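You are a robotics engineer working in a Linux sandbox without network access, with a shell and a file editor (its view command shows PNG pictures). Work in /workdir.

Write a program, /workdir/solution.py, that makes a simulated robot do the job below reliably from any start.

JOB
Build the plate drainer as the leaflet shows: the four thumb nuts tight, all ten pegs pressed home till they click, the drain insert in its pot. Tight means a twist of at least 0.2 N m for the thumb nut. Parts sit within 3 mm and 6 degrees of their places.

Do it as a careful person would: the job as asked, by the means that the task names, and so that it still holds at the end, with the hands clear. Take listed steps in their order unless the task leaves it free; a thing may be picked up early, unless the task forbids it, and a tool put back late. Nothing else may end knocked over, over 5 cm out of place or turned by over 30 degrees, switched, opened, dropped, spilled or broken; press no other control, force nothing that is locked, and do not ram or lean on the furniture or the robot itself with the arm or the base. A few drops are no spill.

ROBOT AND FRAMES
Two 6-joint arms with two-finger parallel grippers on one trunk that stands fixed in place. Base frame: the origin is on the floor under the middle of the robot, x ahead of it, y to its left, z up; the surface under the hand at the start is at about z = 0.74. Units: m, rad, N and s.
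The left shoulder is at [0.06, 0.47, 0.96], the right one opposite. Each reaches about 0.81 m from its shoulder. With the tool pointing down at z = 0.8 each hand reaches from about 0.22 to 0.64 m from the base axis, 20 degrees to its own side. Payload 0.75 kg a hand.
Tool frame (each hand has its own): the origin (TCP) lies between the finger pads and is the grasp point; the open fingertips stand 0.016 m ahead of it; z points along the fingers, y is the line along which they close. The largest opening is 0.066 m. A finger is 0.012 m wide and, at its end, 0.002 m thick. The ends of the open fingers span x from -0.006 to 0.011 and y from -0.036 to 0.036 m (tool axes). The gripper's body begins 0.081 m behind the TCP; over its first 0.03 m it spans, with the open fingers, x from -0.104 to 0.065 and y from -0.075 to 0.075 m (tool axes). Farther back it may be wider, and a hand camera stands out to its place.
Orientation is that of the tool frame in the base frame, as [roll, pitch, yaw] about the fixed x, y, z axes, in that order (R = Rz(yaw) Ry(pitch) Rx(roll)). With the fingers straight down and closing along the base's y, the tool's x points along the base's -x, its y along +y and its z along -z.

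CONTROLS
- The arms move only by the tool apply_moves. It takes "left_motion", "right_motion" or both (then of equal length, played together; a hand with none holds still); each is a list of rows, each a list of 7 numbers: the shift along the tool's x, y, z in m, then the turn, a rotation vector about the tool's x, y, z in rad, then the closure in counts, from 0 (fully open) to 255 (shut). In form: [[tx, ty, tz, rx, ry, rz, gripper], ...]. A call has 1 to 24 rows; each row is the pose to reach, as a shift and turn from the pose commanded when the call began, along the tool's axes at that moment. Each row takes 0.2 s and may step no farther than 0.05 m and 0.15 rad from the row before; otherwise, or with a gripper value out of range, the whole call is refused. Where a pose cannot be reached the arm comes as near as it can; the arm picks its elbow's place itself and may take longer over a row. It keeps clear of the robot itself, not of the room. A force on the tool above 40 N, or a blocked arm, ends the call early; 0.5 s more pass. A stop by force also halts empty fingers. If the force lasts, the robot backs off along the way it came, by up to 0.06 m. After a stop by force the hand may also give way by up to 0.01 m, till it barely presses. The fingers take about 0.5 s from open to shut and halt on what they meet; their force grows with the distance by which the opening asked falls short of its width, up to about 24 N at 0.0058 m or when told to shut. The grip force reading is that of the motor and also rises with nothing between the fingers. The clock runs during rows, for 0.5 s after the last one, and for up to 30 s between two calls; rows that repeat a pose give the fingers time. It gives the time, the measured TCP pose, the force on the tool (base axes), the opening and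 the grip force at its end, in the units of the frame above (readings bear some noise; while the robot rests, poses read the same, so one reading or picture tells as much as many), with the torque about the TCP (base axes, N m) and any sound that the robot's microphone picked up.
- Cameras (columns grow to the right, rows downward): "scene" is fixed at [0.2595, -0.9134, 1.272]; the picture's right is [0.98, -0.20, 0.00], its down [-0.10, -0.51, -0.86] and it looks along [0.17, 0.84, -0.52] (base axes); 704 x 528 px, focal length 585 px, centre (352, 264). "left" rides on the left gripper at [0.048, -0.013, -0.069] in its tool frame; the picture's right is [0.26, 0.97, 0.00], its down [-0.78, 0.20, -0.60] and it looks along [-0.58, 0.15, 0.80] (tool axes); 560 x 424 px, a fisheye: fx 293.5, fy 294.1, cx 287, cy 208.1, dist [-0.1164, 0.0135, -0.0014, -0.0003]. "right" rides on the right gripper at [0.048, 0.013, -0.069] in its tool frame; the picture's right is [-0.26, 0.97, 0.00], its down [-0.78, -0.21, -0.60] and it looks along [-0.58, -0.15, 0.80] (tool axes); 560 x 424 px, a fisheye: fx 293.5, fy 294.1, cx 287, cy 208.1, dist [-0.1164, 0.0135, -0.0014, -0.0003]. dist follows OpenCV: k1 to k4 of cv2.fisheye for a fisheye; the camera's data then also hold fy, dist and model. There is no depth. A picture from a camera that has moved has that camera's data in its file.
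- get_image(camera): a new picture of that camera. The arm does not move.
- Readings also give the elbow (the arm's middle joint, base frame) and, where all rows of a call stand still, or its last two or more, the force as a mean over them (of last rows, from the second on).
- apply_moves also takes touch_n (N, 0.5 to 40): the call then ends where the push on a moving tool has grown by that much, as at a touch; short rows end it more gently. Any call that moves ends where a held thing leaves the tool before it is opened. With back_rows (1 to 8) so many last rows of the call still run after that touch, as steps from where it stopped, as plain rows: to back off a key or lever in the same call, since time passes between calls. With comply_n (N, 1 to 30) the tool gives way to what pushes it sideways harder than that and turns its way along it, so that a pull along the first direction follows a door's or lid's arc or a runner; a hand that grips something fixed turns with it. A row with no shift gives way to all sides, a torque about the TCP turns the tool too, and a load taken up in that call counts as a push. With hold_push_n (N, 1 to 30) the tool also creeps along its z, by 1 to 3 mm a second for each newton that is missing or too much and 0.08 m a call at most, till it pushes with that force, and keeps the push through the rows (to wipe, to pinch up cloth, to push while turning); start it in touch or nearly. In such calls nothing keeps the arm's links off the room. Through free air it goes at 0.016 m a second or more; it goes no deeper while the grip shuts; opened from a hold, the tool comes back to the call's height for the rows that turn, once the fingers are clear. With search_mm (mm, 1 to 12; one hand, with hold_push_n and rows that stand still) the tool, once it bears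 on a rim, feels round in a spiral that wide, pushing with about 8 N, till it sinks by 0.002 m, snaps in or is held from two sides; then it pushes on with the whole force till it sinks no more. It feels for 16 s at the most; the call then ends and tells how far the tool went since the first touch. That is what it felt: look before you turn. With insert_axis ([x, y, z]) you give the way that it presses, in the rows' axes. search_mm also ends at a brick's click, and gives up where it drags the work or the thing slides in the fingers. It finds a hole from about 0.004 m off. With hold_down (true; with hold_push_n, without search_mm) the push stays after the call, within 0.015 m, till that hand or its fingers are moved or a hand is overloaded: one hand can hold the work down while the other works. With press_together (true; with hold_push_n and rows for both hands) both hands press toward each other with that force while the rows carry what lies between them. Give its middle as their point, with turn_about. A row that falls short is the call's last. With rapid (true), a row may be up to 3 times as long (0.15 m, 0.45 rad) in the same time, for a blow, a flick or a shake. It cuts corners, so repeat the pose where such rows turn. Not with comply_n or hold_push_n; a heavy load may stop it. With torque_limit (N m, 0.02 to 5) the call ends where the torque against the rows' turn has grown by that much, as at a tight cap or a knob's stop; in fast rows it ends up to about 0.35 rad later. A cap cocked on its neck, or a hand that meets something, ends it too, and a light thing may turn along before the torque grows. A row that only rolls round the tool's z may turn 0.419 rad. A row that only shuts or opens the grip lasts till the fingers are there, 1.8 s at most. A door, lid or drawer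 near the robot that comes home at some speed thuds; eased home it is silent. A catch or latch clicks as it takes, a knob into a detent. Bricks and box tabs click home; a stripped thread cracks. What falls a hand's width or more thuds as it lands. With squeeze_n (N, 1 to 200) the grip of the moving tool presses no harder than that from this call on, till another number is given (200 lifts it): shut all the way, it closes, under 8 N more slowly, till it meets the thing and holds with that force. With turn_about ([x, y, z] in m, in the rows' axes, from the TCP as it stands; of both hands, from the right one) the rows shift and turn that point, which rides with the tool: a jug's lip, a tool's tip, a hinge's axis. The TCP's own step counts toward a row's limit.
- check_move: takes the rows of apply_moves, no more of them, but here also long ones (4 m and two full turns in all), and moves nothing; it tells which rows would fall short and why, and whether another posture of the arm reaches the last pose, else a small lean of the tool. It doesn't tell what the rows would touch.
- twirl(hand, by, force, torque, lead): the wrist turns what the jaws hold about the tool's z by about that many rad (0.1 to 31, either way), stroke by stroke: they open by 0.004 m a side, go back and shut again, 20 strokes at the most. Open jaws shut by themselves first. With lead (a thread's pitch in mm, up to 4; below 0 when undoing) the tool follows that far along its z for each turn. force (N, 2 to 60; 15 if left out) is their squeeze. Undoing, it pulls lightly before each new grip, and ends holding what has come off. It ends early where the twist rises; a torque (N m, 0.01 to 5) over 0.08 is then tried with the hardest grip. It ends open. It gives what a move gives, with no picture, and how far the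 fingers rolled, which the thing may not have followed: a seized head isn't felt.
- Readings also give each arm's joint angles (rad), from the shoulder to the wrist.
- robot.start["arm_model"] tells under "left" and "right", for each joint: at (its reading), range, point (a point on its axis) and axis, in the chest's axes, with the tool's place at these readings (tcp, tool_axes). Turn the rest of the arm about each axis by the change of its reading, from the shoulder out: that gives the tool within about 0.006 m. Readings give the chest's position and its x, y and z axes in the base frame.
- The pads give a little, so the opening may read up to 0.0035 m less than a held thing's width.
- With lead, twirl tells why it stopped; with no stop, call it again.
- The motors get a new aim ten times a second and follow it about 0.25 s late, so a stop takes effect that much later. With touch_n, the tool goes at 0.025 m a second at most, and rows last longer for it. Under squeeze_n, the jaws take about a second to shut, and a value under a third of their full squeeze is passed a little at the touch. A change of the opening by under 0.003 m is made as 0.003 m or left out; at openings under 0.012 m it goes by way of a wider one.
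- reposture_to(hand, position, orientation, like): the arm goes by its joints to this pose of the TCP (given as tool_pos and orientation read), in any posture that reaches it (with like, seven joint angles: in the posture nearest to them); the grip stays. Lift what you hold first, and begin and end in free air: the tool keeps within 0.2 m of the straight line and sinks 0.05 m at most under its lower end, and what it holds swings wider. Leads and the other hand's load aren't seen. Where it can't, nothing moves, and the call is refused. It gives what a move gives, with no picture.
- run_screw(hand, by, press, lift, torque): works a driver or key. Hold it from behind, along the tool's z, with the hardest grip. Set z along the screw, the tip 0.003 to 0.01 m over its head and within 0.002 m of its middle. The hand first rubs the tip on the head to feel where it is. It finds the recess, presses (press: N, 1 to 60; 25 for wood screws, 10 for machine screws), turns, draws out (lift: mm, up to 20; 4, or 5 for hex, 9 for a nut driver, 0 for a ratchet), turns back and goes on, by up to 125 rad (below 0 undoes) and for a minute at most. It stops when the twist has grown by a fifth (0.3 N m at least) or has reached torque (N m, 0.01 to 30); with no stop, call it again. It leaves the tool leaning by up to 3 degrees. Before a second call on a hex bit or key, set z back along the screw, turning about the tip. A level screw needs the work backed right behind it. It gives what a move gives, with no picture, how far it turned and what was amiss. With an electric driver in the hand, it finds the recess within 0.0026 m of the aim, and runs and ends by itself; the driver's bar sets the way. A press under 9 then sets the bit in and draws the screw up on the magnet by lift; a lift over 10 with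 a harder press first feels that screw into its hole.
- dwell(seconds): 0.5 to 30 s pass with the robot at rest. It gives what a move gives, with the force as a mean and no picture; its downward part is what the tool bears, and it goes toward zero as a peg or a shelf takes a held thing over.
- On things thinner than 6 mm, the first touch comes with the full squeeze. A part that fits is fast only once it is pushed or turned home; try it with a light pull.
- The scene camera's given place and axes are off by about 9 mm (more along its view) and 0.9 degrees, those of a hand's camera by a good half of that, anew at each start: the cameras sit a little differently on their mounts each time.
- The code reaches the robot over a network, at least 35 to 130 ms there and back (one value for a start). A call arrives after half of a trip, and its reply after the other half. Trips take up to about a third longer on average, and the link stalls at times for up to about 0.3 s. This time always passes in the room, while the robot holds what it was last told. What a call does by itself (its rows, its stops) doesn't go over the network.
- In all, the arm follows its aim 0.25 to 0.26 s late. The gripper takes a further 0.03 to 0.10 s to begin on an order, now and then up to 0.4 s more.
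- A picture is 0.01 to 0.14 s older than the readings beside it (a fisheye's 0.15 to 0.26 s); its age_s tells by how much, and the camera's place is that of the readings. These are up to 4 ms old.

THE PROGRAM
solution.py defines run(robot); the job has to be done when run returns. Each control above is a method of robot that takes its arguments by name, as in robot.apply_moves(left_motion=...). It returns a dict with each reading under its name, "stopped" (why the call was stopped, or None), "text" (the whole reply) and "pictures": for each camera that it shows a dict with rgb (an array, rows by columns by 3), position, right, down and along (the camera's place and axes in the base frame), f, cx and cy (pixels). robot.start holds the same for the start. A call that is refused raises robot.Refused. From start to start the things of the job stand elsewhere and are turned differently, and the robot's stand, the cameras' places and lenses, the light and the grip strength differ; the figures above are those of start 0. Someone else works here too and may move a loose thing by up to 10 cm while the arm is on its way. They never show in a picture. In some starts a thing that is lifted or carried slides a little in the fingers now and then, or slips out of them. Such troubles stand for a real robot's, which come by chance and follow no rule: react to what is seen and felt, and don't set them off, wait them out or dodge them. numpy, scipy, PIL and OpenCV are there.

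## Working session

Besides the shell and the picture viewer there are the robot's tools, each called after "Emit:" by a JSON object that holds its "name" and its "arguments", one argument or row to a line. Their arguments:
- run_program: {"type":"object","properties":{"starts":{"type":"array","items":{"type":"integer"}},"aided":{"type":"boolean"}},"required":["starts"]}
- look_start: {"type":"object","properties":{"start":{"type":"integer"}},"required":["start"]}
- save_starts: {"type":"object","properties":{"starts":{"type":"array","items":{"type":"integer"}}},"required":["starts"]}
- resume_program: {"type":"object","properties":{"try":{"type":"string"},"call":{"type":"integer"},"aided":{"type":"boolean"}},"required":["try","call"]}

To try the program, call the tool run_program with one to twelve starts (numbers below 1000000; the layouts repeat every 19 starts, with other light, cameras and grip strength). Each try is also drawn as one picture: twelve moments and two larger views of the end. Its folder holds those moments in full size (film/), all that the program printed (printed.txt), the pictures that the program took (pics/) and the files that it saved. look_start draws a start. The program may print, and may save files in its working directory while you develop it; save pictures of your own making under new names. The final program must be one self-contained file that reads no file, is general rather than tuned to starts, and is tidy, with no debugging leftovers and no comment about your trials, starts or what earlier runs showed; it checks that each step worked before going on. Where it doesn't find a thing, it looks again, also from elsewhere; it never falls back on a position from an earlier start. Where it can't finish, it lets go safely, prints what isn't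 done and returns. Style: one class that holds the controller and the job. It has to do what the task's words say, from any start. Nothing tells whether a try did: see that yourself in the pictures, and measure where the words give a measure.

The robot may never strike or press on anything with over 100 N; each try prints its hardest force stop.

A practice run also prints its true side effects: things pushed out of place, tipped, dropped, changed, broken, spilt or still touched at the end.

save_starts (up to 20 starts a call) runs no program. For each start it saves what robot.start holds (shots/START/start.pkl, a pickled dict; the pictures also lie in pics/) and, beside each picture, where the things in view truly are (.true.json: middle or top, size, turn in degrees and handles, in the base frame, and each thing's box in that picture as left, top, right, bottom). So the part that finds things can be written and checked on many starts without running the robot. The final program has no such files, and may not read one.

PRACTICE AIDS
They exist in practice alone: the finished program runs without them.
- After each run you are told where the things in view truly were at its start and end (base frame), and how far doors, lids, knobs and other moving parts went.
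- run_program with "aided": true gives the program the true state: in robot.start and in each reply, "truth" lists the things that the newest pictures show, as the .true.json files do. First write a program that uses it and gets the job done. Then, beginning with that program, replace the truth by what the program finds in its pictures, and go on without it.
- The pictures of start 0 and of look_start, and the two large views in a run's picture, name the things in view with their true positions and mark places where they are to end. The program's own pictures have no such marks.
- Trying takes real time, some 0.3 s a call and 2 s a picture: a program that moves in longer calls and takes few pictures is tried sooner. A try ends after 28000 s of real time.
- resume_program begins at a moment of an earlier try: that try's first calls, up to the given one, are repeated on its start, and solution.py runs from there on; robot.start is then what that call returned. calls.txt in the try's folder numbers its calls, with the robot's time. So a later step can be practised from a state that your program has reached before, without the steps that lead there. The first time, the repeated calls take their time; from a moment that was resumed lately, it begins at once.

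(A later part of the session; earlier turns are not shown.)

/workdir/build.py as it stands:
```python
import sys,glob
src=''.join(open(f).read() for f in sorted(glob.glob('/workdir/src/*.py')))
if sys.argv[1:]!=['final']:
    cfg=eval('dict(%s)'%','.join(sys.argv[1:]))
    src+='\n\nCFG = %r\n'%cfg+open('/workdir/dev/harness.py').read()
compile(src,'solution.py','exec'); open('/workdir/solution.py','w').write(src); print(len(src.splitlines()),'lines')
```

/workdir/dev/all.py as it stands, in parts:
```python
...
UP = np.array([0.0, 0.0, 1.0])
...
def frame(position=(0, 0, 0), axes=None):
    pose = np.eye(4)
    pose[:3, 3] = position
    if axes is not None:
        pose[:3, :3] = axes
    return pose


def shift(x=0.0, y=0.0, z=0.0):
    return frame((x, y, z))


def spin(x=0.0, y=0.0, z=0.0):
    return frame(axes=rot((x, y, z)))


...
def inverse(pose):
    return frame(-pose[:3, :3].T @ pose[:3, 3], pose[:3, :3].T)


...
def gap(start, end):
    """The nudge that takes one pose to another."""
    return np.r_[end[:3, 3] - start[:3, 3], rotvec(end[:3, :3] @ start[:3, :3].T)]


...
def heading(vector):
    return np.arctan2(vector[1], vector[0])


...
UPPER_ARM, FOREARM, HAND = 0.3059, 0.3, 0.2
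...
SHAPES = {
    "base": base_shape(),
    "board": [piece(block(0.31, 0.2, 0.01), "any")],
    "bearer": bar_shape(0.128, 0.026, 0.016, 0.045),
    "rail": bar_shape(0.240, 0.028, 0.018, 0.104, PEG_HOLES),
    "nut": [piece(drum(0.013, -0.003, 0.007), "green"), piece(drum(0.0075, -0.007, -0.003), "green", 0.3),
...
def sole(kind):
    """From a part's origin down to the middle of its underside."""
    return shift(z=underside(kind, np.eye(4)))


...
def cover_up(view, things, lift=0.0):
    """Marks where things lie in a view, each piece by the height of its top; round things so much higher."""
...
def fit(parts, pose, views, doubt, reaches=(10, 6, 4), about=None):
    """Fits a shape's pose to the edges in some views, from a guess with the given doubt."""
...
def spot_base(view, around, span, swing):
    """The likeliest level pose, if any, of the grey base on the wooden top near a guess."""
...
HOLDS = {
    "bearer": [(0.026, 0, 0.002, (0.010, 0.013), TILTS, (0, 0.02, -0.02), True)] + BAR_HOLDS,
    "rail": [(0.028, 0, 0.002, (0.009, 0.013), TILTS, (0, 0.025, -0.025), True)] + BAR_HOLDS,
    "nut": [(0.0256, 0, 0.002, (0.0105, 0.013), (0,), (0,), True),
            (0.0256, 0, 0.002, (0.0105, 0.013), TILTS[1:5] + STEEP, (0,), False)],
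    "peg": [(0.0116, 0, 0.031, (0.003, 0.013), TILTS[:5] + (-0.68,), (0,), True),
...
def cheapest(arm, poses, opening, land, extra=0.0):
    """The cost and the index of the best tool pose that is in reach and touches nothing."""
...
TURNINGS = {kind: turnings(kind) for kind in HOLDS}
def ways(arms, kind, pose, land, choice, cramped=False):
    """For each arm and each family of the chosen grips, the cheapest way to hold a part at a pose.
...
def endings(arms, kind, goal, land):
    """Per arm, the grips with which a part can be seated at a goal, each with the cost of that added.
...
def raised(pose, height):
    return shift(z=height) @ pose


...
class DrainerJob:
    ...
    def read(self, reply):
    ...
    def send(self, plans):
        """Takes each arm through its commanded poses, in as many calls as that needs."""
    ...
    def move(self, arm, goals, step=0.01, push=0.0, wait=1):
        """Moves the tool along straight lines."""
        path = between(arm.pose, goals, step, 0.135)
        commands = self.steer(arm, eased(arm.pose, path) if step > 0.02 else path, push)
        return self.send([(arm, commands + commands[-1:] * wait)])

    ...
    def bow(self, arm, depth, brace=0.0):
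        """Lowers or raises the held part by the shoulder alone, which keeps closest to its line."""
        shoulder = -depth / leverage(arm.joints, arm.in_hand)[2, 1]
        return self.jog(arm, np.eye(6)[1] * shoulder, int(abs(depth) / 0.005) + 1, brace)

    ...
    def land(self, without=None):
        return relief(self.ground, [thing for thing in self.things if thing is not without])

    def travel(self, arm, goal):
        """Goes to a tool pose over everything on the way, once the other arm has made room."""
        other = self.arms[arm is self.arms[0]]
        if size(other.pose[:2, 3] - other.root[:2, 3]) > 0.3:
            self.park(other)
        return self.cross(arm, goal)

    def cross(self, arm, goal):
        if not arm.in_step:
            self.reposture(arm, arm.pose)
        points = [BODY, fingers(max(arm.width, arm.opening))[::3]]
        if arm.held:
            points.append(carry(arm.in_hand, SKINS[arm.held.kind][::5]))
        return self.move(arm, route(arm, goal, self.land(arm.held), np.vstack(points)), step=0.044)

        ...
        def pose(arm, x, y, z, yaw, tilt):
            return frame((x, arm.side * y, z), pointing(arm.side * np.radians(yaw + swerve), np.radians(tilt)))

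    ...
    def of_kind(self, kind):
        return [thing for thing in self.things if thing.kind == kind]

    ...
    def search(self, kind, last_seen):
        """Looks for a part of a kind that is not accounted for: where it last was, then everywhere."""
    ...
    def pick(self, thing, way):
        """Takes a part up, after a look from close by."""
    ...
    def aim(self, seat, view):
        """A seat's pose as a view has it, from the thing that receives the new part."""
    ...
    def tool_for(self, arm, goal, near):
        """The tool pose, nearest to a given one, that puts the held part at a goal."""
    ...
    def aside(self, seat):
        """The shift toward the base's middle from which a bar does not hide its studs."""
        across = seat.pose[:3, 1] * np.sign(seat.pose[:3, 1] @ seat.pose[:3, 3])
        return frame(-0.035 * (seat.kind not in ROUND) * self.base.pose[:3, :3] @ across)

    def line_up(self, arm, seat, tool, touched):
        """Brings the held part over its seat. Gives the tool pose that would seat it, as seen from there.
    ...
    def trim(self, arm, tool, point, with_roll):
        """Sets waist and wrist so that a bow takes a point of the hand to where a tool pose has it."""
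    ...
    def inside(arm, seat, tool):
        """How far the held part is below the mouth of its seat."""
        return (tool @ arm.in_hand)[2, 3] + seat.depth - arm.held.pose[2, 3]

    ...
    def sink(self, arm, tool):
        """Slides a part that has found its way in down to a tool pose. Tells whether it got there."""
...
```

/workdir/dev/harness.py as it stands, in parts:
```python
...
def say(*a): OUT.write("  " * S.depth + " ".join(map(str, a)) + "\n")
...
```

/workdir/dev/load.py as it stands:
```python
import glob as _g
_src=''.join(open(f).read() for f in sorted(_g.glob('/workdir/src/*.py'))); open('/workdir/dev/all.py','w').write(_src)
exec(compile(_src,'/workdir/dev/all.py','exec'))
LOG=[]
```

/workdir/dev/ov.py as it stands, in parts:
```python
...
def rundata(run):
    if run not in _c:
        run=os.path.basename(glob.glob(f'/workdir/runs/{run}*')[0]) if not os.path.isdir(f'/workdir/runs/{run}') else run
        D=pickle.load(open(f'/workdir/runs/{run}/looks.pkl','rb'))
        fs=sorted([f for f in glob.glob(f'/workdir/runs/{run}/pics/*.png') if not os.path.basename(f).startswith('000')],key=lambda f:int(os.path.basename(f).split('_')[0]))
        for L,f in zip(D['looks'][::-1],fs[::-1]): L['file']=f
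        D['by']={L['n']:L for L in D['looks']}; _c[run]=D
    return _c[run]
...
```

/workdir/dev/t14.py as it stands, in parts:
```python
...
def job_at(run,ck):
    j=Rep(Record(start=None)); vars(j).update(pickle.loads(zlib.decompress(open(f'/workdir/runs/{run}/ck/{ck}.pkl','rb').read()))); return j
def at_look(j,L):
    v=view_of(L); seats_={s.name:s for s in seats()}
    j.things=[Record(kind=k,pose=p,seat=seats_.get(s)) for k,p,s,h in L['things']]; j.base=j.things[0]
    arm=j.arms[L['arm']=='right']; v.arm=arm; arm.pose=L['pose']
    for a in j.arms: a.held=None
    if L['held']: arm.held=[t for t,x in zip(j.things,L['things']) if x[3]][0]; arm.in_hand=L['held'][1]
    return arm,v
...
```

View /workdir/v/s.png

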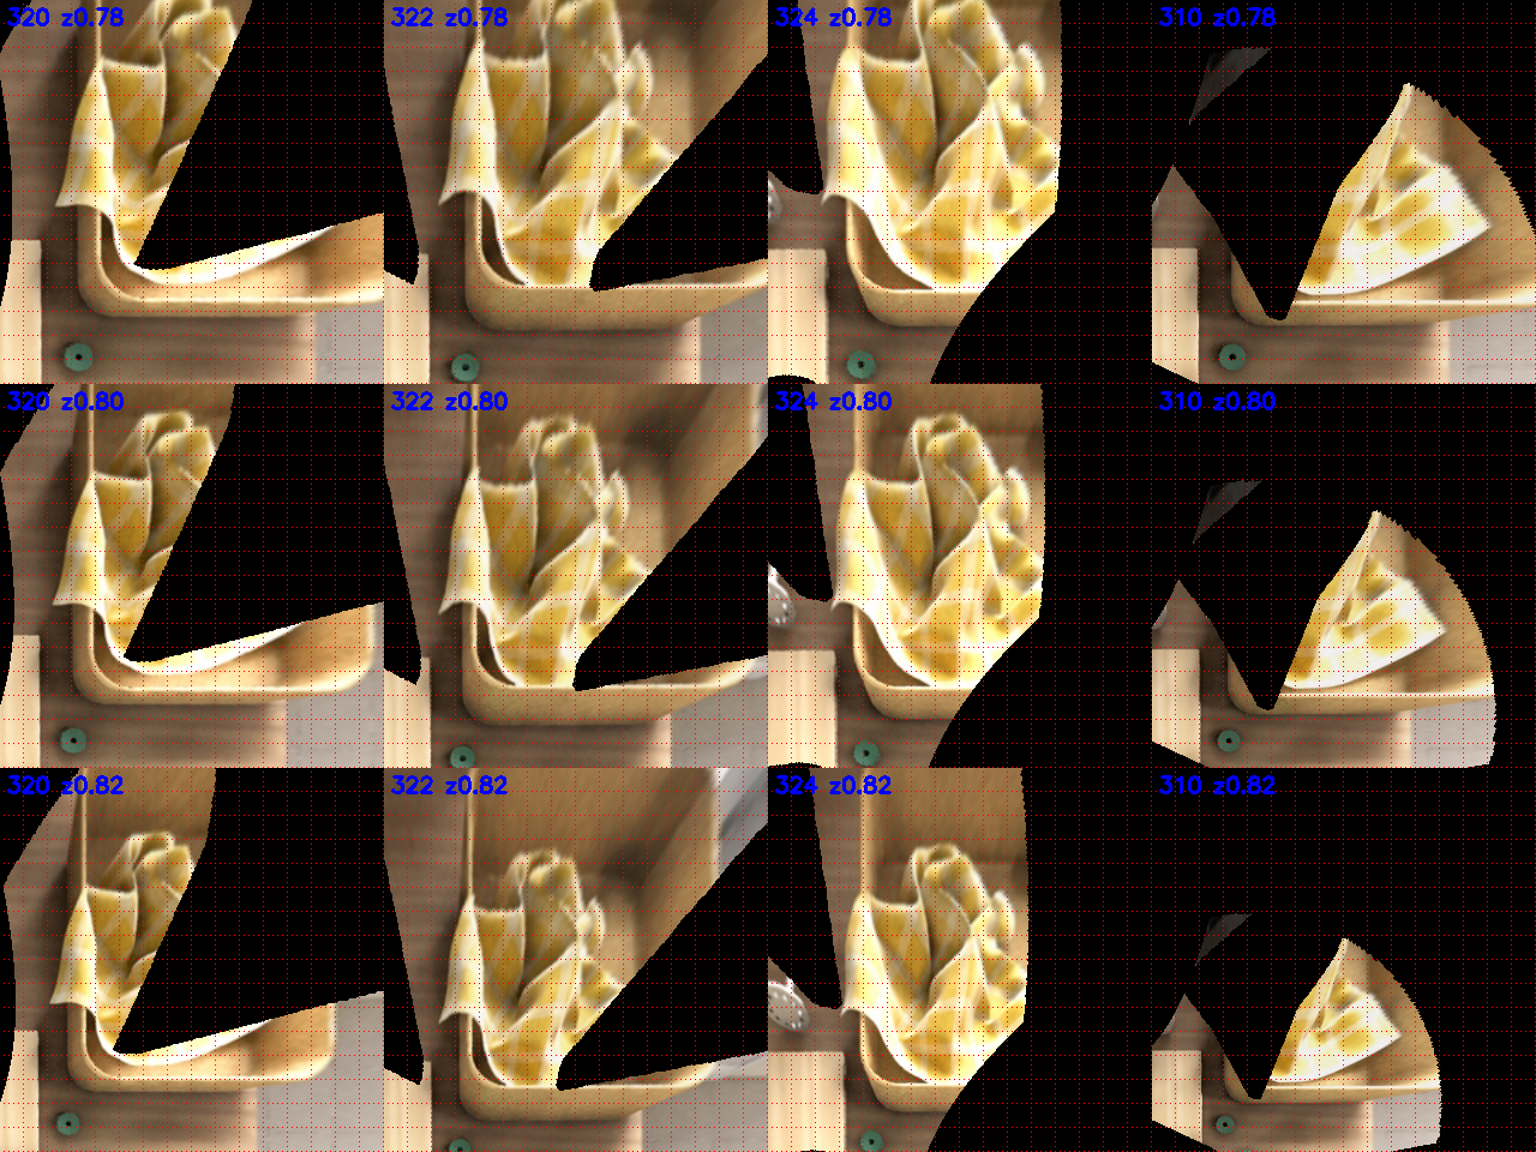

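```bash
cd /workdir && head -c 700 shots/8/pics/000_left.true.json; echo; cat ex/peck.py | head -50; grep -A400 'install near rail' runs/044_start49/log.txt | grep -e 'enter' -e 'aim ' -e 'sight_base' -e '> pick' | head -40 | cut -c1-170
```

```text
{"time_s": 0.0, "things": [{"name": "drainer base", "centre": [0.536, -0.049, 0.764], "size": [0.335, 0.17, 0.049], "yaw": -92.0, "tilt": 0, "foot_top_z": [0.74, 0.789], "box": [143, 179, 332, 294]}, {"name": "short bearer", "centre": [0.343, 0.047, 0.748], "size": [0.128, 0.026, 0.016], "yaw": 133.0, "tilt": 0, "foot_top_z": [0.74, 0.756], "box": [252, 93, 361, 164]}, {"name": "peg rail", "centre": [0.494, 0.246, 0.759], "size": [0.24, 0.028, 0.018], "yaw": -1.0, "tilt": 0, "foot_top_z": [0.75, 0.768], "box": [358, 184, 441, 304]}, {"name": "short bearer", "centre": [0.61, 0.296, 0.758], "size": [0.128, 0.026, 0.016], "yaw": 6.0, "tilt": 0, "foot_top_z": [0.75, 0.766], "box": [370, 299, 385
rng=np.random.default_rng(1)
def offs(arm,seat,tag):
    keep=arm.in_hand
    v=job.look(arm); ok=job.sight_held(arm,v,True); g=job.aim(seat,v)
    foot=carry(arm.held.pose,[0,0,-.0425]); d=foot-carry(g,[0,0,-.0425+seat.depth])
    ray=unit(foot-v.camera[:3,3]); dp=d-ray*d[2]/ray[2]
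    say('X',tag,ok,'d',mm(d),'plane',mm(dp[:2]),'pitch %.3f'%np.arctan2(-arm.in_hand[0,2],-arm.in_hand[2,2]))
    arm.in_hand=keep; arm.held.pose=arm.pose@keep
seat=job.open_seats[0]; land=job.land()
for a in job.arms: a.learned*=0
ends=endings(job.arms,'peg',job.base.pose@seat.pose,land)
loose=sorted([t for t in job.of_kind('peg') if not t.seat],key=lambda t:size(t.pose[:2,3]-job.base.pose[:2,3]))
way,thing=min([(w,t) for t in loose[:4] for w in ways(job.arms,'peg',t.pose,land,lambda a:ends[a.name],True)[:1]],key=lambda o:o[0].cost)
job.pick(thing,way); arm=way.arm
goal=job.base.pose@seat.pose; tools=goal@TURNINGS['peg']@inverse(arm.in_hand); c,i=cheapest(arm,tools,.013,job.land(thing)); tool=job.tool_for(arm,goal,tools[i])
job.travel(arm,raised(tool,seat.depth+.024)); touched=None
for t in job.things: t.pose=frame(t.pose[:3,3],squared(t.pose[:3,:3].T))
touched=None
for k in range(16):
    tool=job.line_up(arm,seat,tool,touched)
    if tool is None: break
    o=rng.uniform(-1,1,2)*(0 if k%2 else .0025); n0=S.n
    r=job.enter(arm,seat,tool,*o)
    foot=arm.in_hand@sole('peg'); e=gap(raised(tool,seat.depth)@foot,arm.pose@foot)[:3]; out=unit((tool[:3,3]-arm.root[:3,3])*[1,1,0])
    zs=[c[3][arm.name+'_tool_pos'][2] for c in S.calls if c[0]>n0 and len(c[2].get(arm.name+'_motion',[]))>2]
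    say('X',k,'aim',mm(o),'calls',S.n-n0,'IN' if r else '--','landed',mm([e@out,e@np.cross(UP,out),e[2]]),mm(zs))
    offs(arm,seat,'')
    depth=job.inside(arm,seat,tool); touched=arm.pose if depth<.0025 else None
    if depth>.004: job.move(arm,[raised(arm.pose,depth+.008)],step=.006)
    else: job.bow(arm,-depth-.008)
say(arm.learned*1000)
  > pick rail@(438.7,447.7,755.2) l1 left a0.00 r0.0 o46 c0.7
    - sight_base  = (412.3,-16.8,739.7)l0 
  > pick rail@(458.4,536.1,749.3) l0 left a0.00 r0.0 o46 c0.4
          - sight_base  = (412.0,-16.7,739.3)l0 [1 fits s0.74 n98 d(-0.2,0.1,-0.7) r(1.2,0.7,-0.3)]
        - aim near rail = (367.2,21.4,770.4)l0 [1 fits s0.74 n98 d(-0.2,0.1,-0.7) r(1.2,0.7,-0.3)]
      > enter left near rail (366.9,18.0,781.2)l0 0 0
      < enter False
          - sight_base  = (412.4,-17.6,740.7)l0 [1 fits s0.77 n99 d(0.3,-0.9,0.7) r(0.1,0.1,1.3)]
        - aim near rail = (367.4,20.5,771.7)l0 [1 fits s0.77 n99 d(0.3,-0.9,0.7) r(0.1,0.1,1.3)]
      > enter left near rail (367.2,17.0,782.5)l1 0 0
      < enter False
          - sight_base  = (412.3,-17.8,740.3)l0 [1 fits s0.78 n97 d(-0.1,-0.2,0.3) r(1.0,-0.2,-0.5)]
        - aim near rail = (367.3,20.3,771.4)l0 [1 fits s0.78 n97 d(-0.1,-0.2,0.3) r(1.0,-0.2,-0.5)]
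      > enter left near rail (367.1,16.8,782.2)l1 -0.0007 0
      < enter False
          - sight_base  = (412.4,-17.8,740.6)l0 [1 fits s0.73 n103 d(0.2,-0.0,0.6) r(0.8,0.2,0.0)]
        - aim near rail = (367.5,20.3,771.7)l0 [1 fits s0.73 n103 d(0.2,-0.0,0.6) r(0.8,0.2,0.0)]
      > enter left near rail (367.3,16.7,782.4)l2 0.0007 0
      < enter False
          - sight_base  = (412.1,-17.5,740.5)l0 [1 fits s0.75 n103 d(-0.3,0.2,0.5) r(1.6,0.3,-0.2)]
        - aim near rail = (367.2,20.5,771.6)l0 [1 fits s0.75 n103 d(-0.3,0.2,0.5) r(1.6,0.3,-0.2)]
      > enter left near rail (367.0,16.9,782.4)l2 0 0.0007
      < enter False
          - sight_base  = (412.5,-17.5,740.6)l0 [1 fits s0.78 n97 d(0.3,0.1,0.6) r(1.1,0.3,1.0)]
        - aim near rail = (367.5,20.5,771.6)l0 [1 fits s0.78 n97 d(0.3,0.1,0.6) r(1.1,0.3,1.0)]
      > enter left near rail (367.3,16.9,782.4)l2 0 -0.0007
      < enter False
          - sight_base  = (412.4,-17.1,740.5)l0 [1 fits s0.78 n97 d(-0.1,0.4,0.5) r(1.2,0.1,-0.3)]
        - aim near rail = (367.5,20.9,771.6)l0 [1 fits s0.78 n97 d(-0.1,0.4,0.5) r(1.2,0.1,-0.3)]
      > enter left near rail (367.3,17.2,782.3)l3 0 0
      < enter False
          - sight_base  = (412.2,-17.5,740.8)l0 [1 fits s0.78 n99 d(-0.3,-0.4,0.8) r(0.7,0.1,-0.2)]
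        - aim near rail = (367.2,20.6,771.8)l0 [1 fits s0.78 n99 d(-0.3,-0.4,0.8) r(0.7,0.1,-0.2)]
      > enter left near rail (367.0,16.8,782.6)l3 -0.0014 0
      < enter True
        - sight_base  = (412.6,-15.6,742.3)l0 [1 fits s0.66 n209 d(0.4,1.9,2.3) r(4.5,-0.8,-1.1)]
      - aim near rail = (367.6,22.3,773.4)l0 [1 fits s0.66 n209 d(0.4,1.9,2.3) r(4.5,-0.8,-1.1)]
  > pick nut@(354.8,-215.3,747.2) l0 right a0.00 r0.0 o44 c0.9
          - sight_base  = (411.4,-15.1,740.5)l0 [1 fits s0.85 n137 d(-1.2,0.5,0.5) r(-0.8,-1.2,-2.5)]
        - aim far right nut = (456.1,-81.3,787.6)l0 [1 fits s0.85 n137 d(-1.2,0.5,0.5) r(-0.8,-1.2,-2.5)]
```

```bash
cd /workdir && cat > ex/rail.py <<'EOF'
rng=np.random.default_rng(1)
seat=job.open_seats[0]; land=job.land()
ends=endings(job.arms,'rail',job.base.pose@seat.pose,land)
loose=[t for t in job.of_kind('rail') if not t.seat]
way,thing=min([(w,t) for t in loose for w in ways(job.arms,'rail',t.pose,land,lambda a:ends[a.name])[:1]],key=lambda o:o[0].cost)
job.pick(thing,way); arm=way.arm
goal=job.base.pose@seat.pose; tools=goal@TURNINGS['rail']@inverse(arm.in_hand); c,i=cheapest(arm,tools,.03,job.land(thing)); tool=job.tool_for(arm,goal,tools[i])
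job.travel(arm,job.aside(seat)@raised(tool,seat.depth+.024))
def trial(a,c,how):
    global tool
    tool=job.line_up(arm,seat,tool,None)
    P=tool@arm.in_hand; ax=np.array([P[0,0],P[1,0],0])*np.sign(P[1,0]); cr=np.cross(UP,ax)
    mouth=frame(a*ax+c*cr)@raised(tool,seat.depth); foot=arm.in_hand@sole('rail')
    job.trim(arm,mouth,foot,True); job.bow(arm,.005-job.inside(arm,seat,tool),2)
    def st():
        e=gap(raised(tool,seat.depth)@foot,arm.pose@foot); return 'at(%.1f,%.1f) yaw %.1f in %.1f'%(1000*e[:3]@ax,1000*e[:3]@cr,1000*e[5],1000*job.inside(arm,seat,tool))
    o='X %s aim(%.1f,%.1f) base y %.1f z %.1f '%(how,a*1000,c*1000,job.base.pose[1,3]*1000,(P[2,3]-.771)*1000)+st()
    if job.inside(arm,seat,tool)<.0025 and how!='peck':
        C=arm.command
        if how=='sweep':
            job.send([(arm,[frame(ax*d/1000)@C for d in (2,4,5.5,7,4,1,-1,-3,-5,-7,-4,-2,0,2,0,0)])])
        if how=='spiral':
            an=np.arange(1,19)*2*np.pi/5.6; ra=np.linspace(.001,.0045,18)/.21
            job.send([(arm,[C@shift(z=-HAND)@spin(.5*r*np.cos(t),r*np.sin(t))@shift(z=HAND) for r,t in zip(ra,an)]+[C])])
        o+=' -> '+st()
    if job.inside(arm,seat,tool)>.0025:
        ok=job.sink(arm,raised(tool,.012)); o+=' sink %s '%ok+st()
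    say(o)
    depth=job.inside(arm,seat,tool)
    if depth>.004: job.move(arm,[raised(arm.pose,depth+.008)],step=.006)
    else: job.bow(arm,-depth-.008)
for a in (0,1.3,2.6,3.9,-1.3,-2.6,-3.9): trial(a/1000,0,'peck')
for k in range(12): trial(rng.uniform(-.002,.002),rng.uniform(-.0007,.0007),('sweep','spiral')[k%2])
EOF
python3 build.py "resume='/workdir/runs/044_start39/ck/121.pkl'" "script='/workdir/ex/rail.py'"
```

```text
2104 lines
```

Emit:
{"name": "resume_program", "arguments": {
  "try": "044_start39",
  "call": 121
}}

```text
start 39: the program ran to its end; ended at 402 s after 156 calls; force stops 0; side effects: drainer rail1 is still touched; picture: runs/045_start39/film.png
truly, at the start (base frame, m): drainer base middle [0.474, -0.011, 0.764], turned -91.0 degrees; short bearer middle [0.297, 0.088, 0.748], turned -96.0 degrees; peg rail middle [0.431, 0.315, 0.759], turned -4.0 degrees; short bearer middle [0.349, 0.238, 0.758], turned -23.0 degrees; peg rail middle [0.468, 0.458, 0.756], turned 133.0 degrees; cutlery pot middle [0.335, -0.159, 0.78], turned 166.0 degrees; drain insert middle [0.314, -0.439, 0.79], turned -164.0 degrees; thumb nut middle [0.273, -0.342, 0.752], turned 93.0 degrees; thumb nut middle [0.596, -0.11, 0.747], turned 17.0 degrees; thumb nut middle [0.513, -0.222, 0.757], turned 5.0 degrees; thumb nut middle [0.515, -0.357, 0.757], turned -89.0 degrees; plate peg middle [0.375, -0.229, 0.792], turned -90.0 degrees; plate peg middle [0.375, -0.267, 0.792], turned -90.0 degrees; plate peg middle [0.375, -0.305, 0.792], turned -90.0 degrees; plate peg middle [0.375, -0.343, 0.792], turned -90.0 degrees; plate peg middle [0.375, -0.381, 0.792], turned -90.0 degrees
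truly, at the end (base frame, m): drainer base middle [0.375, -0.014, 0.764], turned -89.0 degrees; short bearer middle [0.376, -0.081, 0.754], turned 1.0 degrees; peg rail middle [0.431, 0.315, 0.759], turned -4.0 degrees; short bearer middle [0.373, 0.128, 0.754], turned 1.0 degrees; peg rail middle [0.42, 0.019, 0.803], turned -90.0 degrees; cutlery pot middle [0.411, -0.493, 0.78], turned -172.0 degrees; drain insert middle [0.314, -0.439, 0.79], turned -164.0 degrees; thumb nut middle [0.273, -0.342, 0.752], turned 93.0 degrees; thumb nut middle [0.596, -0.11, 0.747], turned 17.0 degrees; thumb nut middle [0.513, -0.222, 0.757], turned 5.0 degrees; thumb nut middle [0.515, -0.357, 0.757], turned -89.0 degrees; plate peg middle [0.375, -0.229, 0.792], turned -90.0 degrees; plate peg middle [0.375, -0.267, 0.792], turned -90.0 degrees; plate peg middle [0.375, -0.305, 0.792], turned -90.0 degrees; plate peg middle [0.375, -0.343, 0.792], turned -90.0 degrees; plate peg middle [0.375, -0.381, 0.792], turned -90.0 degrees
calls 277 sim 402 wall 671
```

```bash
cd /workdir; grep '^X' runs/045_start39/log.txt; grep -e 'sight_base' -e 'look #' runs/044_start39/log.txt | head -24 | cut -c1-130
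```

```text
X peck aim(0.0,0.0) base y -16.5 z 0.1 at(0.5,0.3) yaw -2.4 in -1.7
X peck aim(1.3,0.0) base y -16.9 z 0.4 at(1.5,-0.6) yaw 3.5 in -1.4
X peck aim(2.6,0.0) base y -16.9 z 0.1 at(2.8,-0.7) yaw 0.2 in -0.9
X peck aim(3.9,0.0) base y -16.7 z 0.5 at(4.5,0.5) yaw -1.1 in 4.0 sink True at(4.3,1.0) yaw -0.4 in 16.5
X peck aim(-1.3,0.0) base y -16.1 z 0.4 at(-1.4,-0.8) yaw 1.4 in -1.3
X peck aim(-2.6,0.0) base y -15.9 z 0.3 at(-2.7,0.0) yaw -2.5 in -1.4
X peck aim(-3.9,0.0) base y -15.8 z 0.1 at(-4.0,-1.1) yaw 4.9 in -1.4
X sweep aim(0.0,0.6) base y -16.0 z 0.5 at(-0.0,0.2) yaw -3.7 in -1.2 -> at(-3.1,-0.6) yaw -3.2 in -0.9
X spiral aim(-1.4,0.6) base y -15.8 z -0.2 at(-1.7,0.7) yaw 0.2 in -1.7 -> at(-1.9,0.6) yaw 3.9 in -1.5
X sweep aim(-0.8,-0.1) base y -15.9 z 0.3 at(-1.3,-0.9) yaw -1.1 in -1.1 -> at(-3.5,-1.8) yaw 0.4 in -1.0
X spiral aim(1.3,-0.1) base y -16.0 z 0.2 at(1.7,-0.8) yaw 6.5 in -1.3 -> at(1.0,-0.3) yaw 6.8 in -1.3
X sweep aim(0.2,-0.7) base y -16.1 z 0.3 at(0.4,-1.3) yaw 1.6 in -1.4 -> at(-2.7,-2.7) yaw 5.2 in -0.9
X spiral aim(1.0,0.1) base y -15.4 z -0.6 at(1.1,-0.4) yaw 2.4 in -2.2 -> at(0.2,-0.4) yaw 5.9 in -1.8
X sweep aim(-0.7,0.4) base y -15.9 z 0.3 at(-1.0,0.2) yaw -1.4 in -1.2 -> at(-3.6,-1.1) yaw -0.5 in -1.0
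X spiral aim(-0.8,-0.1) base y -16.1 z 0.2 at(-0.5,0.2) yaw -6.0 in -1.4 -> at(-1.3,-0.2) yaw -2.9 in -1.4
X sweep aim(-1.5,-0.1) base y -16.0 z 0.2 at(-1.8,-0.3) yaw -4.5 in -1.6 -> at(-4.4,-1.8) yaw -1.7 in -1.1
X spiral aim(-1.2,-0.3) base y -16.2 z 0.1 at(-1.8,-0.5) yaw -3.9 in -1.5 -> at(-3.0,-1.2) yaw -2.2 in -1.3
X sweep aim(1.0,-0.3) base y -16.5 z 0.3 at(-0.0,0.2) yaw 2.0 in -1.2 -> at(-2.8,-1.0) yaw 5.4 in -1.2
X spiral aim(-0.1,0.7) base y -16.4 z 0.2 at(-0.4,0.6) yaw -2.2 in -1.5 -> at(-0.8,1.0) yaw -2.5 in -1.4
      look #44
      look #50
      look #54
      look #57
      look #63
      look #67
    look #71
    - sight_base  = (481.1,-12.0,741.1)l0 [1 fits s0.78 n307 d(0.3,-0.5,1.1) r(-1.1,-0.8,-0.3)]
    look #74
    - sight_base  = (480.4,-11.2,740.4)l0 [1 fits s0.89 n260 d(-0.7,0.7,0.4) r(0.1,0.6,-1.6)]
    look #83
    - sight_base  = (382.6,-15.9,741.6)l0 [1 fits s0.84 n280 d(2.6,0.1,1.6) r(-2.9,-0.0,2.9)]
    look #86
        look #93
          - sight_base  = (381.7,-15.0,739.5)l0 [1 fits s0.85 n240 d(-0.9,0.9,-0.5) r(-0.7,0.8,-0.6)]
      look #102
        - sight_base  = (382.1,-15.4,739.8)l0 [1 fits s0.85 n234 d(0.4,-0.4,-0.2) r(0.3,0.1,-4.9)]
    look #105
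        look #112
          - sight_base  = (381.7,-15.4,740.4)l0 [1 fits s0.85 n99 d(-0.4,-0.1,0.4) r(0.1,-0.5,6.9)]
      look #121
        - sight_base  = (381.2,-15.4,740.9)l0 [1 fits s0.83 n116 d(-0.5,0.0,0.9) r(2.1,0.3,-0.3)]
    look #124
        look #132
```

```bash
cd /workdir && cat > dev/t19.py <<'EOF'
import re,glob,sys
for d in sorted(glob.glob('/workdir/runs/0[234]*')):
    try: L=open(d+'/log.txt').read().split('\n')
    except: continue
    out=[]
    for i,l in enumerate(L):
        m=re.search(r'> enter (\w+) (\w+ (?:rail|bearer)) \(([-\d.]+),([-\d.]+),([-\d.]+)\)l(\d+) (\S+) (\S+)',l)
        if m:
            k=i+1
            while '< enter' not in L[k]: k+=1
            p=[x for x in L[i:k] if re.match(r' *#\d',x)][-1]; q=re.search(r'\(([-\d.]+),([-\d.]+),([-\d.]+)\)',p)
            dep=26 if 'rail' in m[2] else 42
            out.append('%s%s l%s(%.1f,%.1f) in%.1f'%(m[2][0]+m[2].split()[1][0],'+' if 'True' in L[k] else '-',m[6],float(q[1])-float(m[3]),float(q[2])-float(m[4]),float(m[5])+dep-float(q[3])))
    if any('-' in o.split()[0] for o in out): print(d[-11:],' | '.join(out[:14]))
EOF
python3 dev/t19.py
```

```text
039_start38 rb+ l0(-1.0,-1.1) in4.9 | lb+ l15(-1.1,0.7) in4.3 | fr- l15(0.2,-0.5) in-0.7 | fr+ l15(-1.1,1.3) in6.0 | nr- l0(0.7,-0.4) in-1.3 | nr+ l0(-1.3,1.4) in5.8
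039_start42 rb+ l0(-0.2,-1.0) in4.1 | lb+ l0(-0.2,1.3) in4.4 | fr- l15(1.1,-0.4) in-0.7 | fr+ l15(0.0,2.0) in6.6 | nr+ l0(-0.1,1.3) in6.2
044_start39 rb+ l0(-0.8,-0.3) in2.8 | lb+ l0(-0.9,0.7) in3.7 | fr- l14(0.1,0.1) in-1.2 | fr- l14(1.2,-0.2) in-1.7 | fr- l14(0.0,0.7) in-1.8 | fr- l14(0.7,-1.3) in-1.9 | fr- l14(1.6,-0.3) in-1.2 | fr- l14(0.4,-0.9) in-1.2 | fr- l14(0.5,0.1) in-1.1 | fr- l14(-0.4,0.3) in-1.3 | fr- l14(1.4,-1.6) in-1.3 | fr- l15(1.3,0.8) in-1.4 | fr- l15(-0.6,-1.8) in-1.6 | fr- l15(-0.3,1.7) in-1.7
044_start43 rb+ l0(-1.1,-1.3) in4.6 | lb+ l0(-0.4,1.3) in4.8 | fr- l15(1.3,0.0) in-1.1 | fr+ l15(-1.6,1.5) in4.2 | nr+ l0(-1.2,1.9) in4.4
044_start49 rb+ l0(-1.0,-0.2) in3.4 | lb+ l15(-0.5,0.9) in4.8 | fr+ l14(-0.9,1.8) in5.3 | nr- l0(0.2,-0.2) in-2.2 | nr- l1(-0.3,-0.2) in-0.8 | nr- l1(-0.4,0.6) in-1.0 | nr- l2(0.6,-0.9) in-0.6 | nr- l2(0.8,0.8) in-0.8 | nr- l2(-0.1,-1.0) in-0.7 | nr- l3(0.8,0.3) in-0.7 | nr+ l3(-0.1,2.8) in3.6
```

```bash
cd /workdir && ./py dev/ov.py 044_start43 239 231 044_start46 420 411 -c 2 -s 0.7 -z 2
```

```text
(no output)
```

View /workdir/v/s.png

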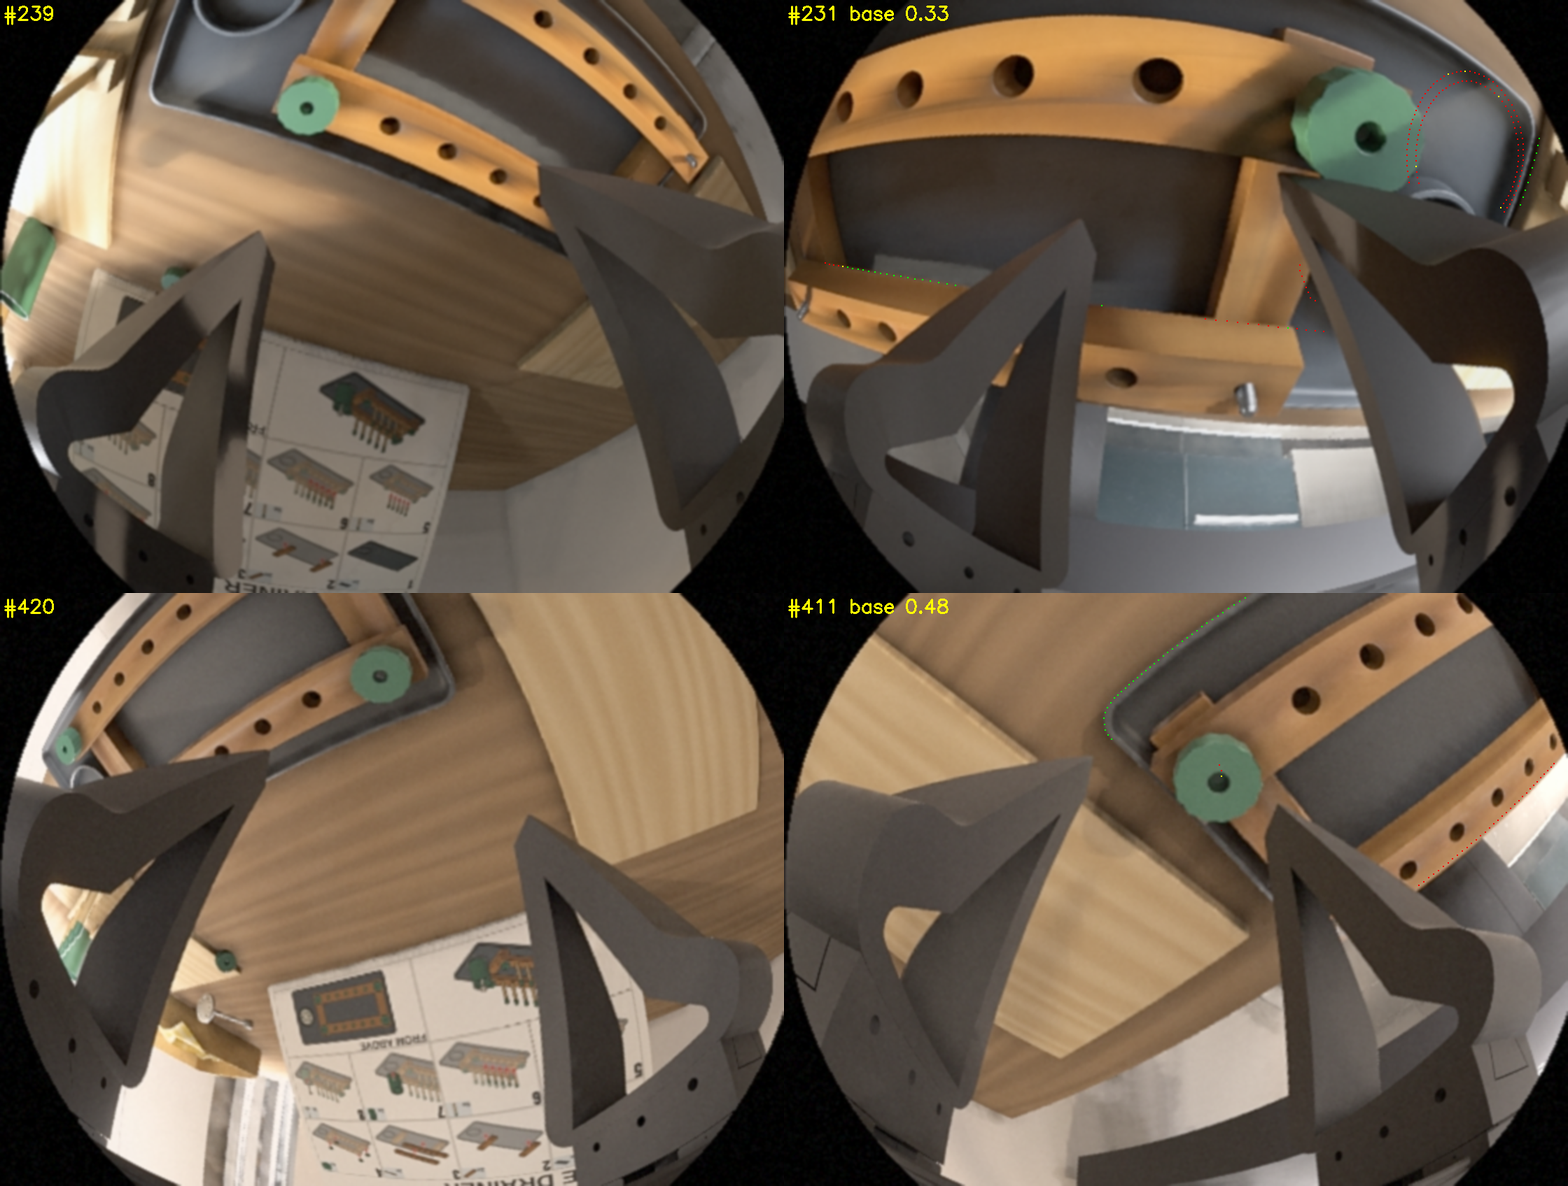

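```bash
cd /workdir && cat > dev/t20.py <<'EOF'
exec(open('/workdir/dev/t14.py').read().split("if __name__")[0])
def laden(j,views):
    old=j.base.pose
    def attempt(guess,reaches):
        things=[Record(kind=t.kind,pose=guess@inverse(old)@t.pose if t.seat else t.pose) for t in j.things if t.kind in HOLDS]
        for v in views: cover_up(v,things)
        return fit(SHAPES['base'],guess,views,[0.01,0.01,0.002,0.01,0.01,0.05],reaches)
    return attempt
for run,ck,sets in (('044_start43',174,[(237,239,241),(263,265,267),(289,291,293),(314,316,318),(340,342,344)]),('044_start46',308,[(418,420,422),(443,445,447),(469,471,473),(497,499,501)])):
    D=rundata(run); j=job_at(run,ck)
    for ns in sets:
        ns=[n for n in sorted(D['by']) if n>=ns[0]-1][:3]
        V=[at_look(j,D['by'][n])[1] for n in ns]; t0=time.time()
        G=[pose for v in V for pose in spot_base(v,j.base.pose,.13,.8)]
        print(run,ns,'old',j.base.pose[:2,3],heading(j.base.pose[:,0]).round(2),'spot %.1fs'%(time.time()-t0))
        att=laden(j,V)
        for g in [j.base.pose]+G:
            t0=time.time(); r=att(g,(24,12,6,4)); r2=att(r.pose,(24,12,6,4)); r3=att(r2.pose,(24,12,6,4))
            print('   ',g[:2,3],heading(g[:,0]).round(2),'->',' '.join('%s %.2f s%.2f n%d |'%(x.pose[:2,3],heading(x.pose[:,0]),x.score,x.count) for x in (r,r2,r3)),'%.1fs'%(time.time()-t0))
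EOF
./py dev/t20.py
```

```text
044_start43 [237, 239, 241] old [ 0.3817 -0.0347] -1.6 spot 1.0s
    [ 0.3817 -0.0347] -1.6 -> [ 0.3945 -0.0461] -1.61 s0.12 n631 | [ 0.401 -0.053] -1.51 s0.55 n654 | [ 0.4017 -0.0648] -1.51 s0.78 n613 | 0.2s
    [ 0.4077 -0.0727] -1.56 -> [ 0.4016 -0.0648] -1.51 s0.74 n638 | [ 0.4017 -0.0648] -1.51 s0.77 n627 | [ 0.4017 -0.0648] -1.51 s0.77 n627 | 0.2s
    [0.3437 0.0553] -1.52 -> [0.3406 0.0488] -1.51 s0.34 n552 | [0.3405 0.0491] -1.51 s0.35 n542 | [0.3405 0.049 ] -1.51 s0.36 n536 | 0.2s
    [ 0.4037 -0.1047] -1.56 -> [ 0.4042 -0.1096] -1.51 s0.58 n444 | [ 0.4044 -0.1123] -1.51 s0.60 n456 | [ 0.4045 -0.1124] -1.51 s0.61 n457 | 0.2s
044_start43 [263, 265, 267] old [ 0.3817 -0.0347] -1.6 spot 1.0s
    [ 0.3817 -0.0347] -1.6 -> [ 0.3897 -0.0334] -1.60 s0.05 n413 | [ 0.3993 -0.0284] -1.52 s0.16 n479 | [ 0.4055 -0.0285] -1.51 s0.16 n484 | 0.2s
    [ 0.4677 -0.1287] -1.64 -> [ 0.4636 -0.1182] -1.50 s0.36 n592 | [ 0.4618 -0.1053] -1.51 s0.78 n614 | [ 0.4618 -0.1052] -1.51 s0.82 n568 | 0.2s
    [ 0.4757 -0.1407] -1.48 -> [ 0.4655 -0.1481] -1.50 s0.33 n518 | [ 0.4653 -0.1533] -1.51 s0.37 n472 | [ 0.4646 -0.1564] -1.51 s0.50 n472 | 0.2s
    [ 0.4637 -0.1447] -1.64 -> [ 0.4628 -0.1511] -1.59 s0.12 n446 | [ 0.4662 -0.1538] -1.50 s0.34 n509 | [ 0.4655 -0.156 ] -1.51 s0.38 n497 | 0.2s
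044_start43 [289, 291, 293] old [ 0.3817 -0.0347] -1.6 spot 1.1s
    [ 0.3817 -0.0347] -1.6 -> [ 0.3875 -0.0361] -1.59 s0.05 n427 | [ 0.3965 -0.0328] -1.54 s0.08 n469 | [ 0.3986 -0.0316] -1.49 s0.14 n510 | 0.2s
    [ 0.4637 -0.1167] -1.48 -> [ 0.4582 -0.1055] -1.47 s0.74 n620 | [ 0.4581 -0.1054] -1.47 s0.80 n569 | [ 0.4581 -0.1054] -1.47 s0.79 n574 | 0.2s
    [ 0.4717 -0.1447] -1.48 -> [ 0.4634 -0.148 ] -1.47 s0.32 n522 | [ 0.463 -0.156] -1.47 s0.50 n471 | [ 0.463  -0.1548] -1.47 s0.56 n453 | 0.2s
    [ 0.4637 -0.1487] -1.6 -> [ 0.4631 -0.1554] -1.47 s0.49 n489 | [ 0.463  -0.1546] -1.47 s0.55 n463 | [ 0.463  -0.1545] -1.47 s0.57 n449 | 0.2s
044_start43 [314, 316, 318] old [ 0.3817 -0.0347] -1.6 spot 1.0s
    [ 0.3817 -0.0347] -1.6 -> [ 0.3834 -0.0238] -1.60 s0.05 n383 | [ 0.3898 -0.0232] -1.60 s0.08 n407 | [ 0.3901 -0.0233] -1.60 s0.07 n399 | 0.2s
    [ 0.4677 -0.1127] -1.52 -> [ 0.4652 -0.1057] -1.49 s0.78 n617 | [ 0.4653 -0.1058] -1.49 s0.84 n579 | [ 0.4653 -0.1058] -1.49 s0.84 n582 | 0.2s
    [ 0.4757 -0.1447] -1.52 -> [ 0.4687 -0.1506] -1.49 s0.51 n467 | [ 0.469  -0.1534] -1.49 s0.53 n466 | [ 0.469  -0.1537] -1.49 s0.54 n470 | 0.2s
    [ 0.4717 -0.1487] -1.56 -> [ 0.4689 -0.1532] -1.49 s0.50 n467 | [ 0.469  -0.1536] -1.49 s0.54 n471 | [ 0.469  -0.1536] -1.49 s0.54 n470 | 0.2s
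044_start43 [340, 342, 344] old [ 0.3817 -0.0347] -1.6 spot 1.0s
    [ 0.3817 -0.0347] -1.6 -> [ 0.3817 -0.0298] -1.62 s0.05 n377 | [ 0.3818 -0.0299] -1.62 s0.04 n361 | [ 0.3817 -0.0299] -1.62 s0.03 n358 | 0.2s
    [ 0.4717 -0.1127] -1.52 -> [ 0.4687 -0.1066] -1.49 s0.78 n619 | [ 0.4687 -0.1066] -1.49 s0.83 n588 | [ 0.4687 -0.1066] -1.49 s0.83 n585 | 0.2s
    [ 0.5037 -0.1047] -1.68 -> [ 0.4982 -0.1077] -1.72 s0.19 n657 | [ 0.4991 -0.1079] -1.73 s0.19 n662 | [ 0.4997 -0.108 ] -1.74 s0.19 n668 | 0.2s
    [ 0.4717 -0.1487] -1.52 -> [ 0.4723 -0.1522] -1.49 s0.49 n473 | [ 0.4725 -0.1551] -1.49 s0.52 n473 | [ 0.4725 -0.1562] -1.49 s0.54 n470 | 0.2s
044_start46 [418, 420, 422] old [ 0.3708 -0.0351] -1.67 spot 1.0s
    [ 0.3708 -0.0351] -1.67 -> [ 0.3633 -0.0467] -1.66 s0.59 n373 | [ 0.3632 -0.047 ] -1.66 s0.65 n452 | [ 0.3633 -0.047 ] -1.66 s0.66 n447 | 0.2s
    [ 0.3608 -0.0691] -1.67 -> [ 0.362  -0.0659] -1.66 s0.33 n401 | [ 0.3634 -0.0527] -1.66 s0.39 n417 | [ 0.3633 -0.047 ] -1.66 s0.63 n472 | 0.2s
    [ 0.3328 -0.0971] -1.47 -> [ 0.3323 -0.0975] -1.45 s0.11 n245 | [ 0.3324 -0.0975] -1.45 s0.12 n232 | [ 0.3323 -0.0975] -1.45 s0.12 n233 | 0.2s
    [ 0.3648 -0.0451] -1.67 -> [ 0.3632 -0.047 ] -1.66 s0.64 n465 | [ 0.3633 -0.047 ] -1.66 s0.65 n451 | [ 0.3633 -0.047 ] -1.66 s0.66 n446 | 0.2s
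044_start46 [443, 445, 447] old [ 0.3708 -0.0351] -1.67 spot 1.0s
    [ 0.3708 -0.0351] -1.67 -> [ 0.3766 -0.0364] -1.59 s0.30 n359 | [ 0.3764 -0.0373] -1.58 s0.31 n365 | [ 0.3764 -0.0317] -1.58 s0.31 n369 | 0.2s
    [0.4248 0.0189] -1.55 -> [0.4289 0.0203] -1.56 s0.13 n506 | [0.4289 0.0244] -1.56 s0.14 n514 | [0.429 0.025] -1.57 s0.15 n515 | 0.2s
    [0.3248 0.0029] -1.59 -> [0.3243 0.0074] -1.58 s0.23 n350 | [0.3242 0.0072] -1.58 s0.24 n352 | [0.3241 0.0072] -1.58 s0.24 n352 | 0.2s
044_start46 [469, 471, 473] old [ 0.3708 -0.0351] -1.67 spot 1.1s
    [ 0.3708 -0.0351] -1.67 -> [ 0.3727 -0.0359] -1.60 s0.26 n344 | [ 0.3728 -0.0355] -1.60 s0.27 n351 | [ 0.3728 -0.0354] -1.60 s0.27 n350 | 0.2s
    [0.3768 0.0229] -1.63 -> [0.3749 0.0299] -1.60 s0.34 n470 | [0.375  0.0469] -1.60 s0.74 n473 | [0.375  0.0469] -1.60 s0.78 n484 | 0.2s
    [0.3248 0.0029] -1.59 -> [0.3213 0.0099] -1.60 s0.25 n352 | [0.321  0.0098] -1.60 s0.25 n349 | [0.3209 0.0098] -1.60 s0.25 n347 | 0.2s
044_start46 [497, 499, 501] old [ 0.3804 -0.0243] -1.7 spot 1.1s
    [ 0.3804 -0.0243] -1.7 -> [ 0.3797 -0.0198] -1.71 s0.06 n403 | [ 0.3797 -0.0192] -1.71 s0.06 n427 | [ 0.3796 -0.0193] -1.71 s0.06 n409 | 0.2s
    [0.3704 0.0257] -1.58 -> [0.371  0.0338] -1.57 s0.37 n464 | [0.3711 0.0512] -1.57 s0.62 n478 | [0.3711 0.0512] -1.57 s0.64 n491 | 0.2s
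    [ 0.3464 -0.0023] -1.38 -> [0.3441 0.0006] -1.37 s0.10 n300 | [0.3398 0.0017] -1.40 s0.10 n311 | [0.3381 0.0023] -1.41 s0.11 n314 | 0.2s
```

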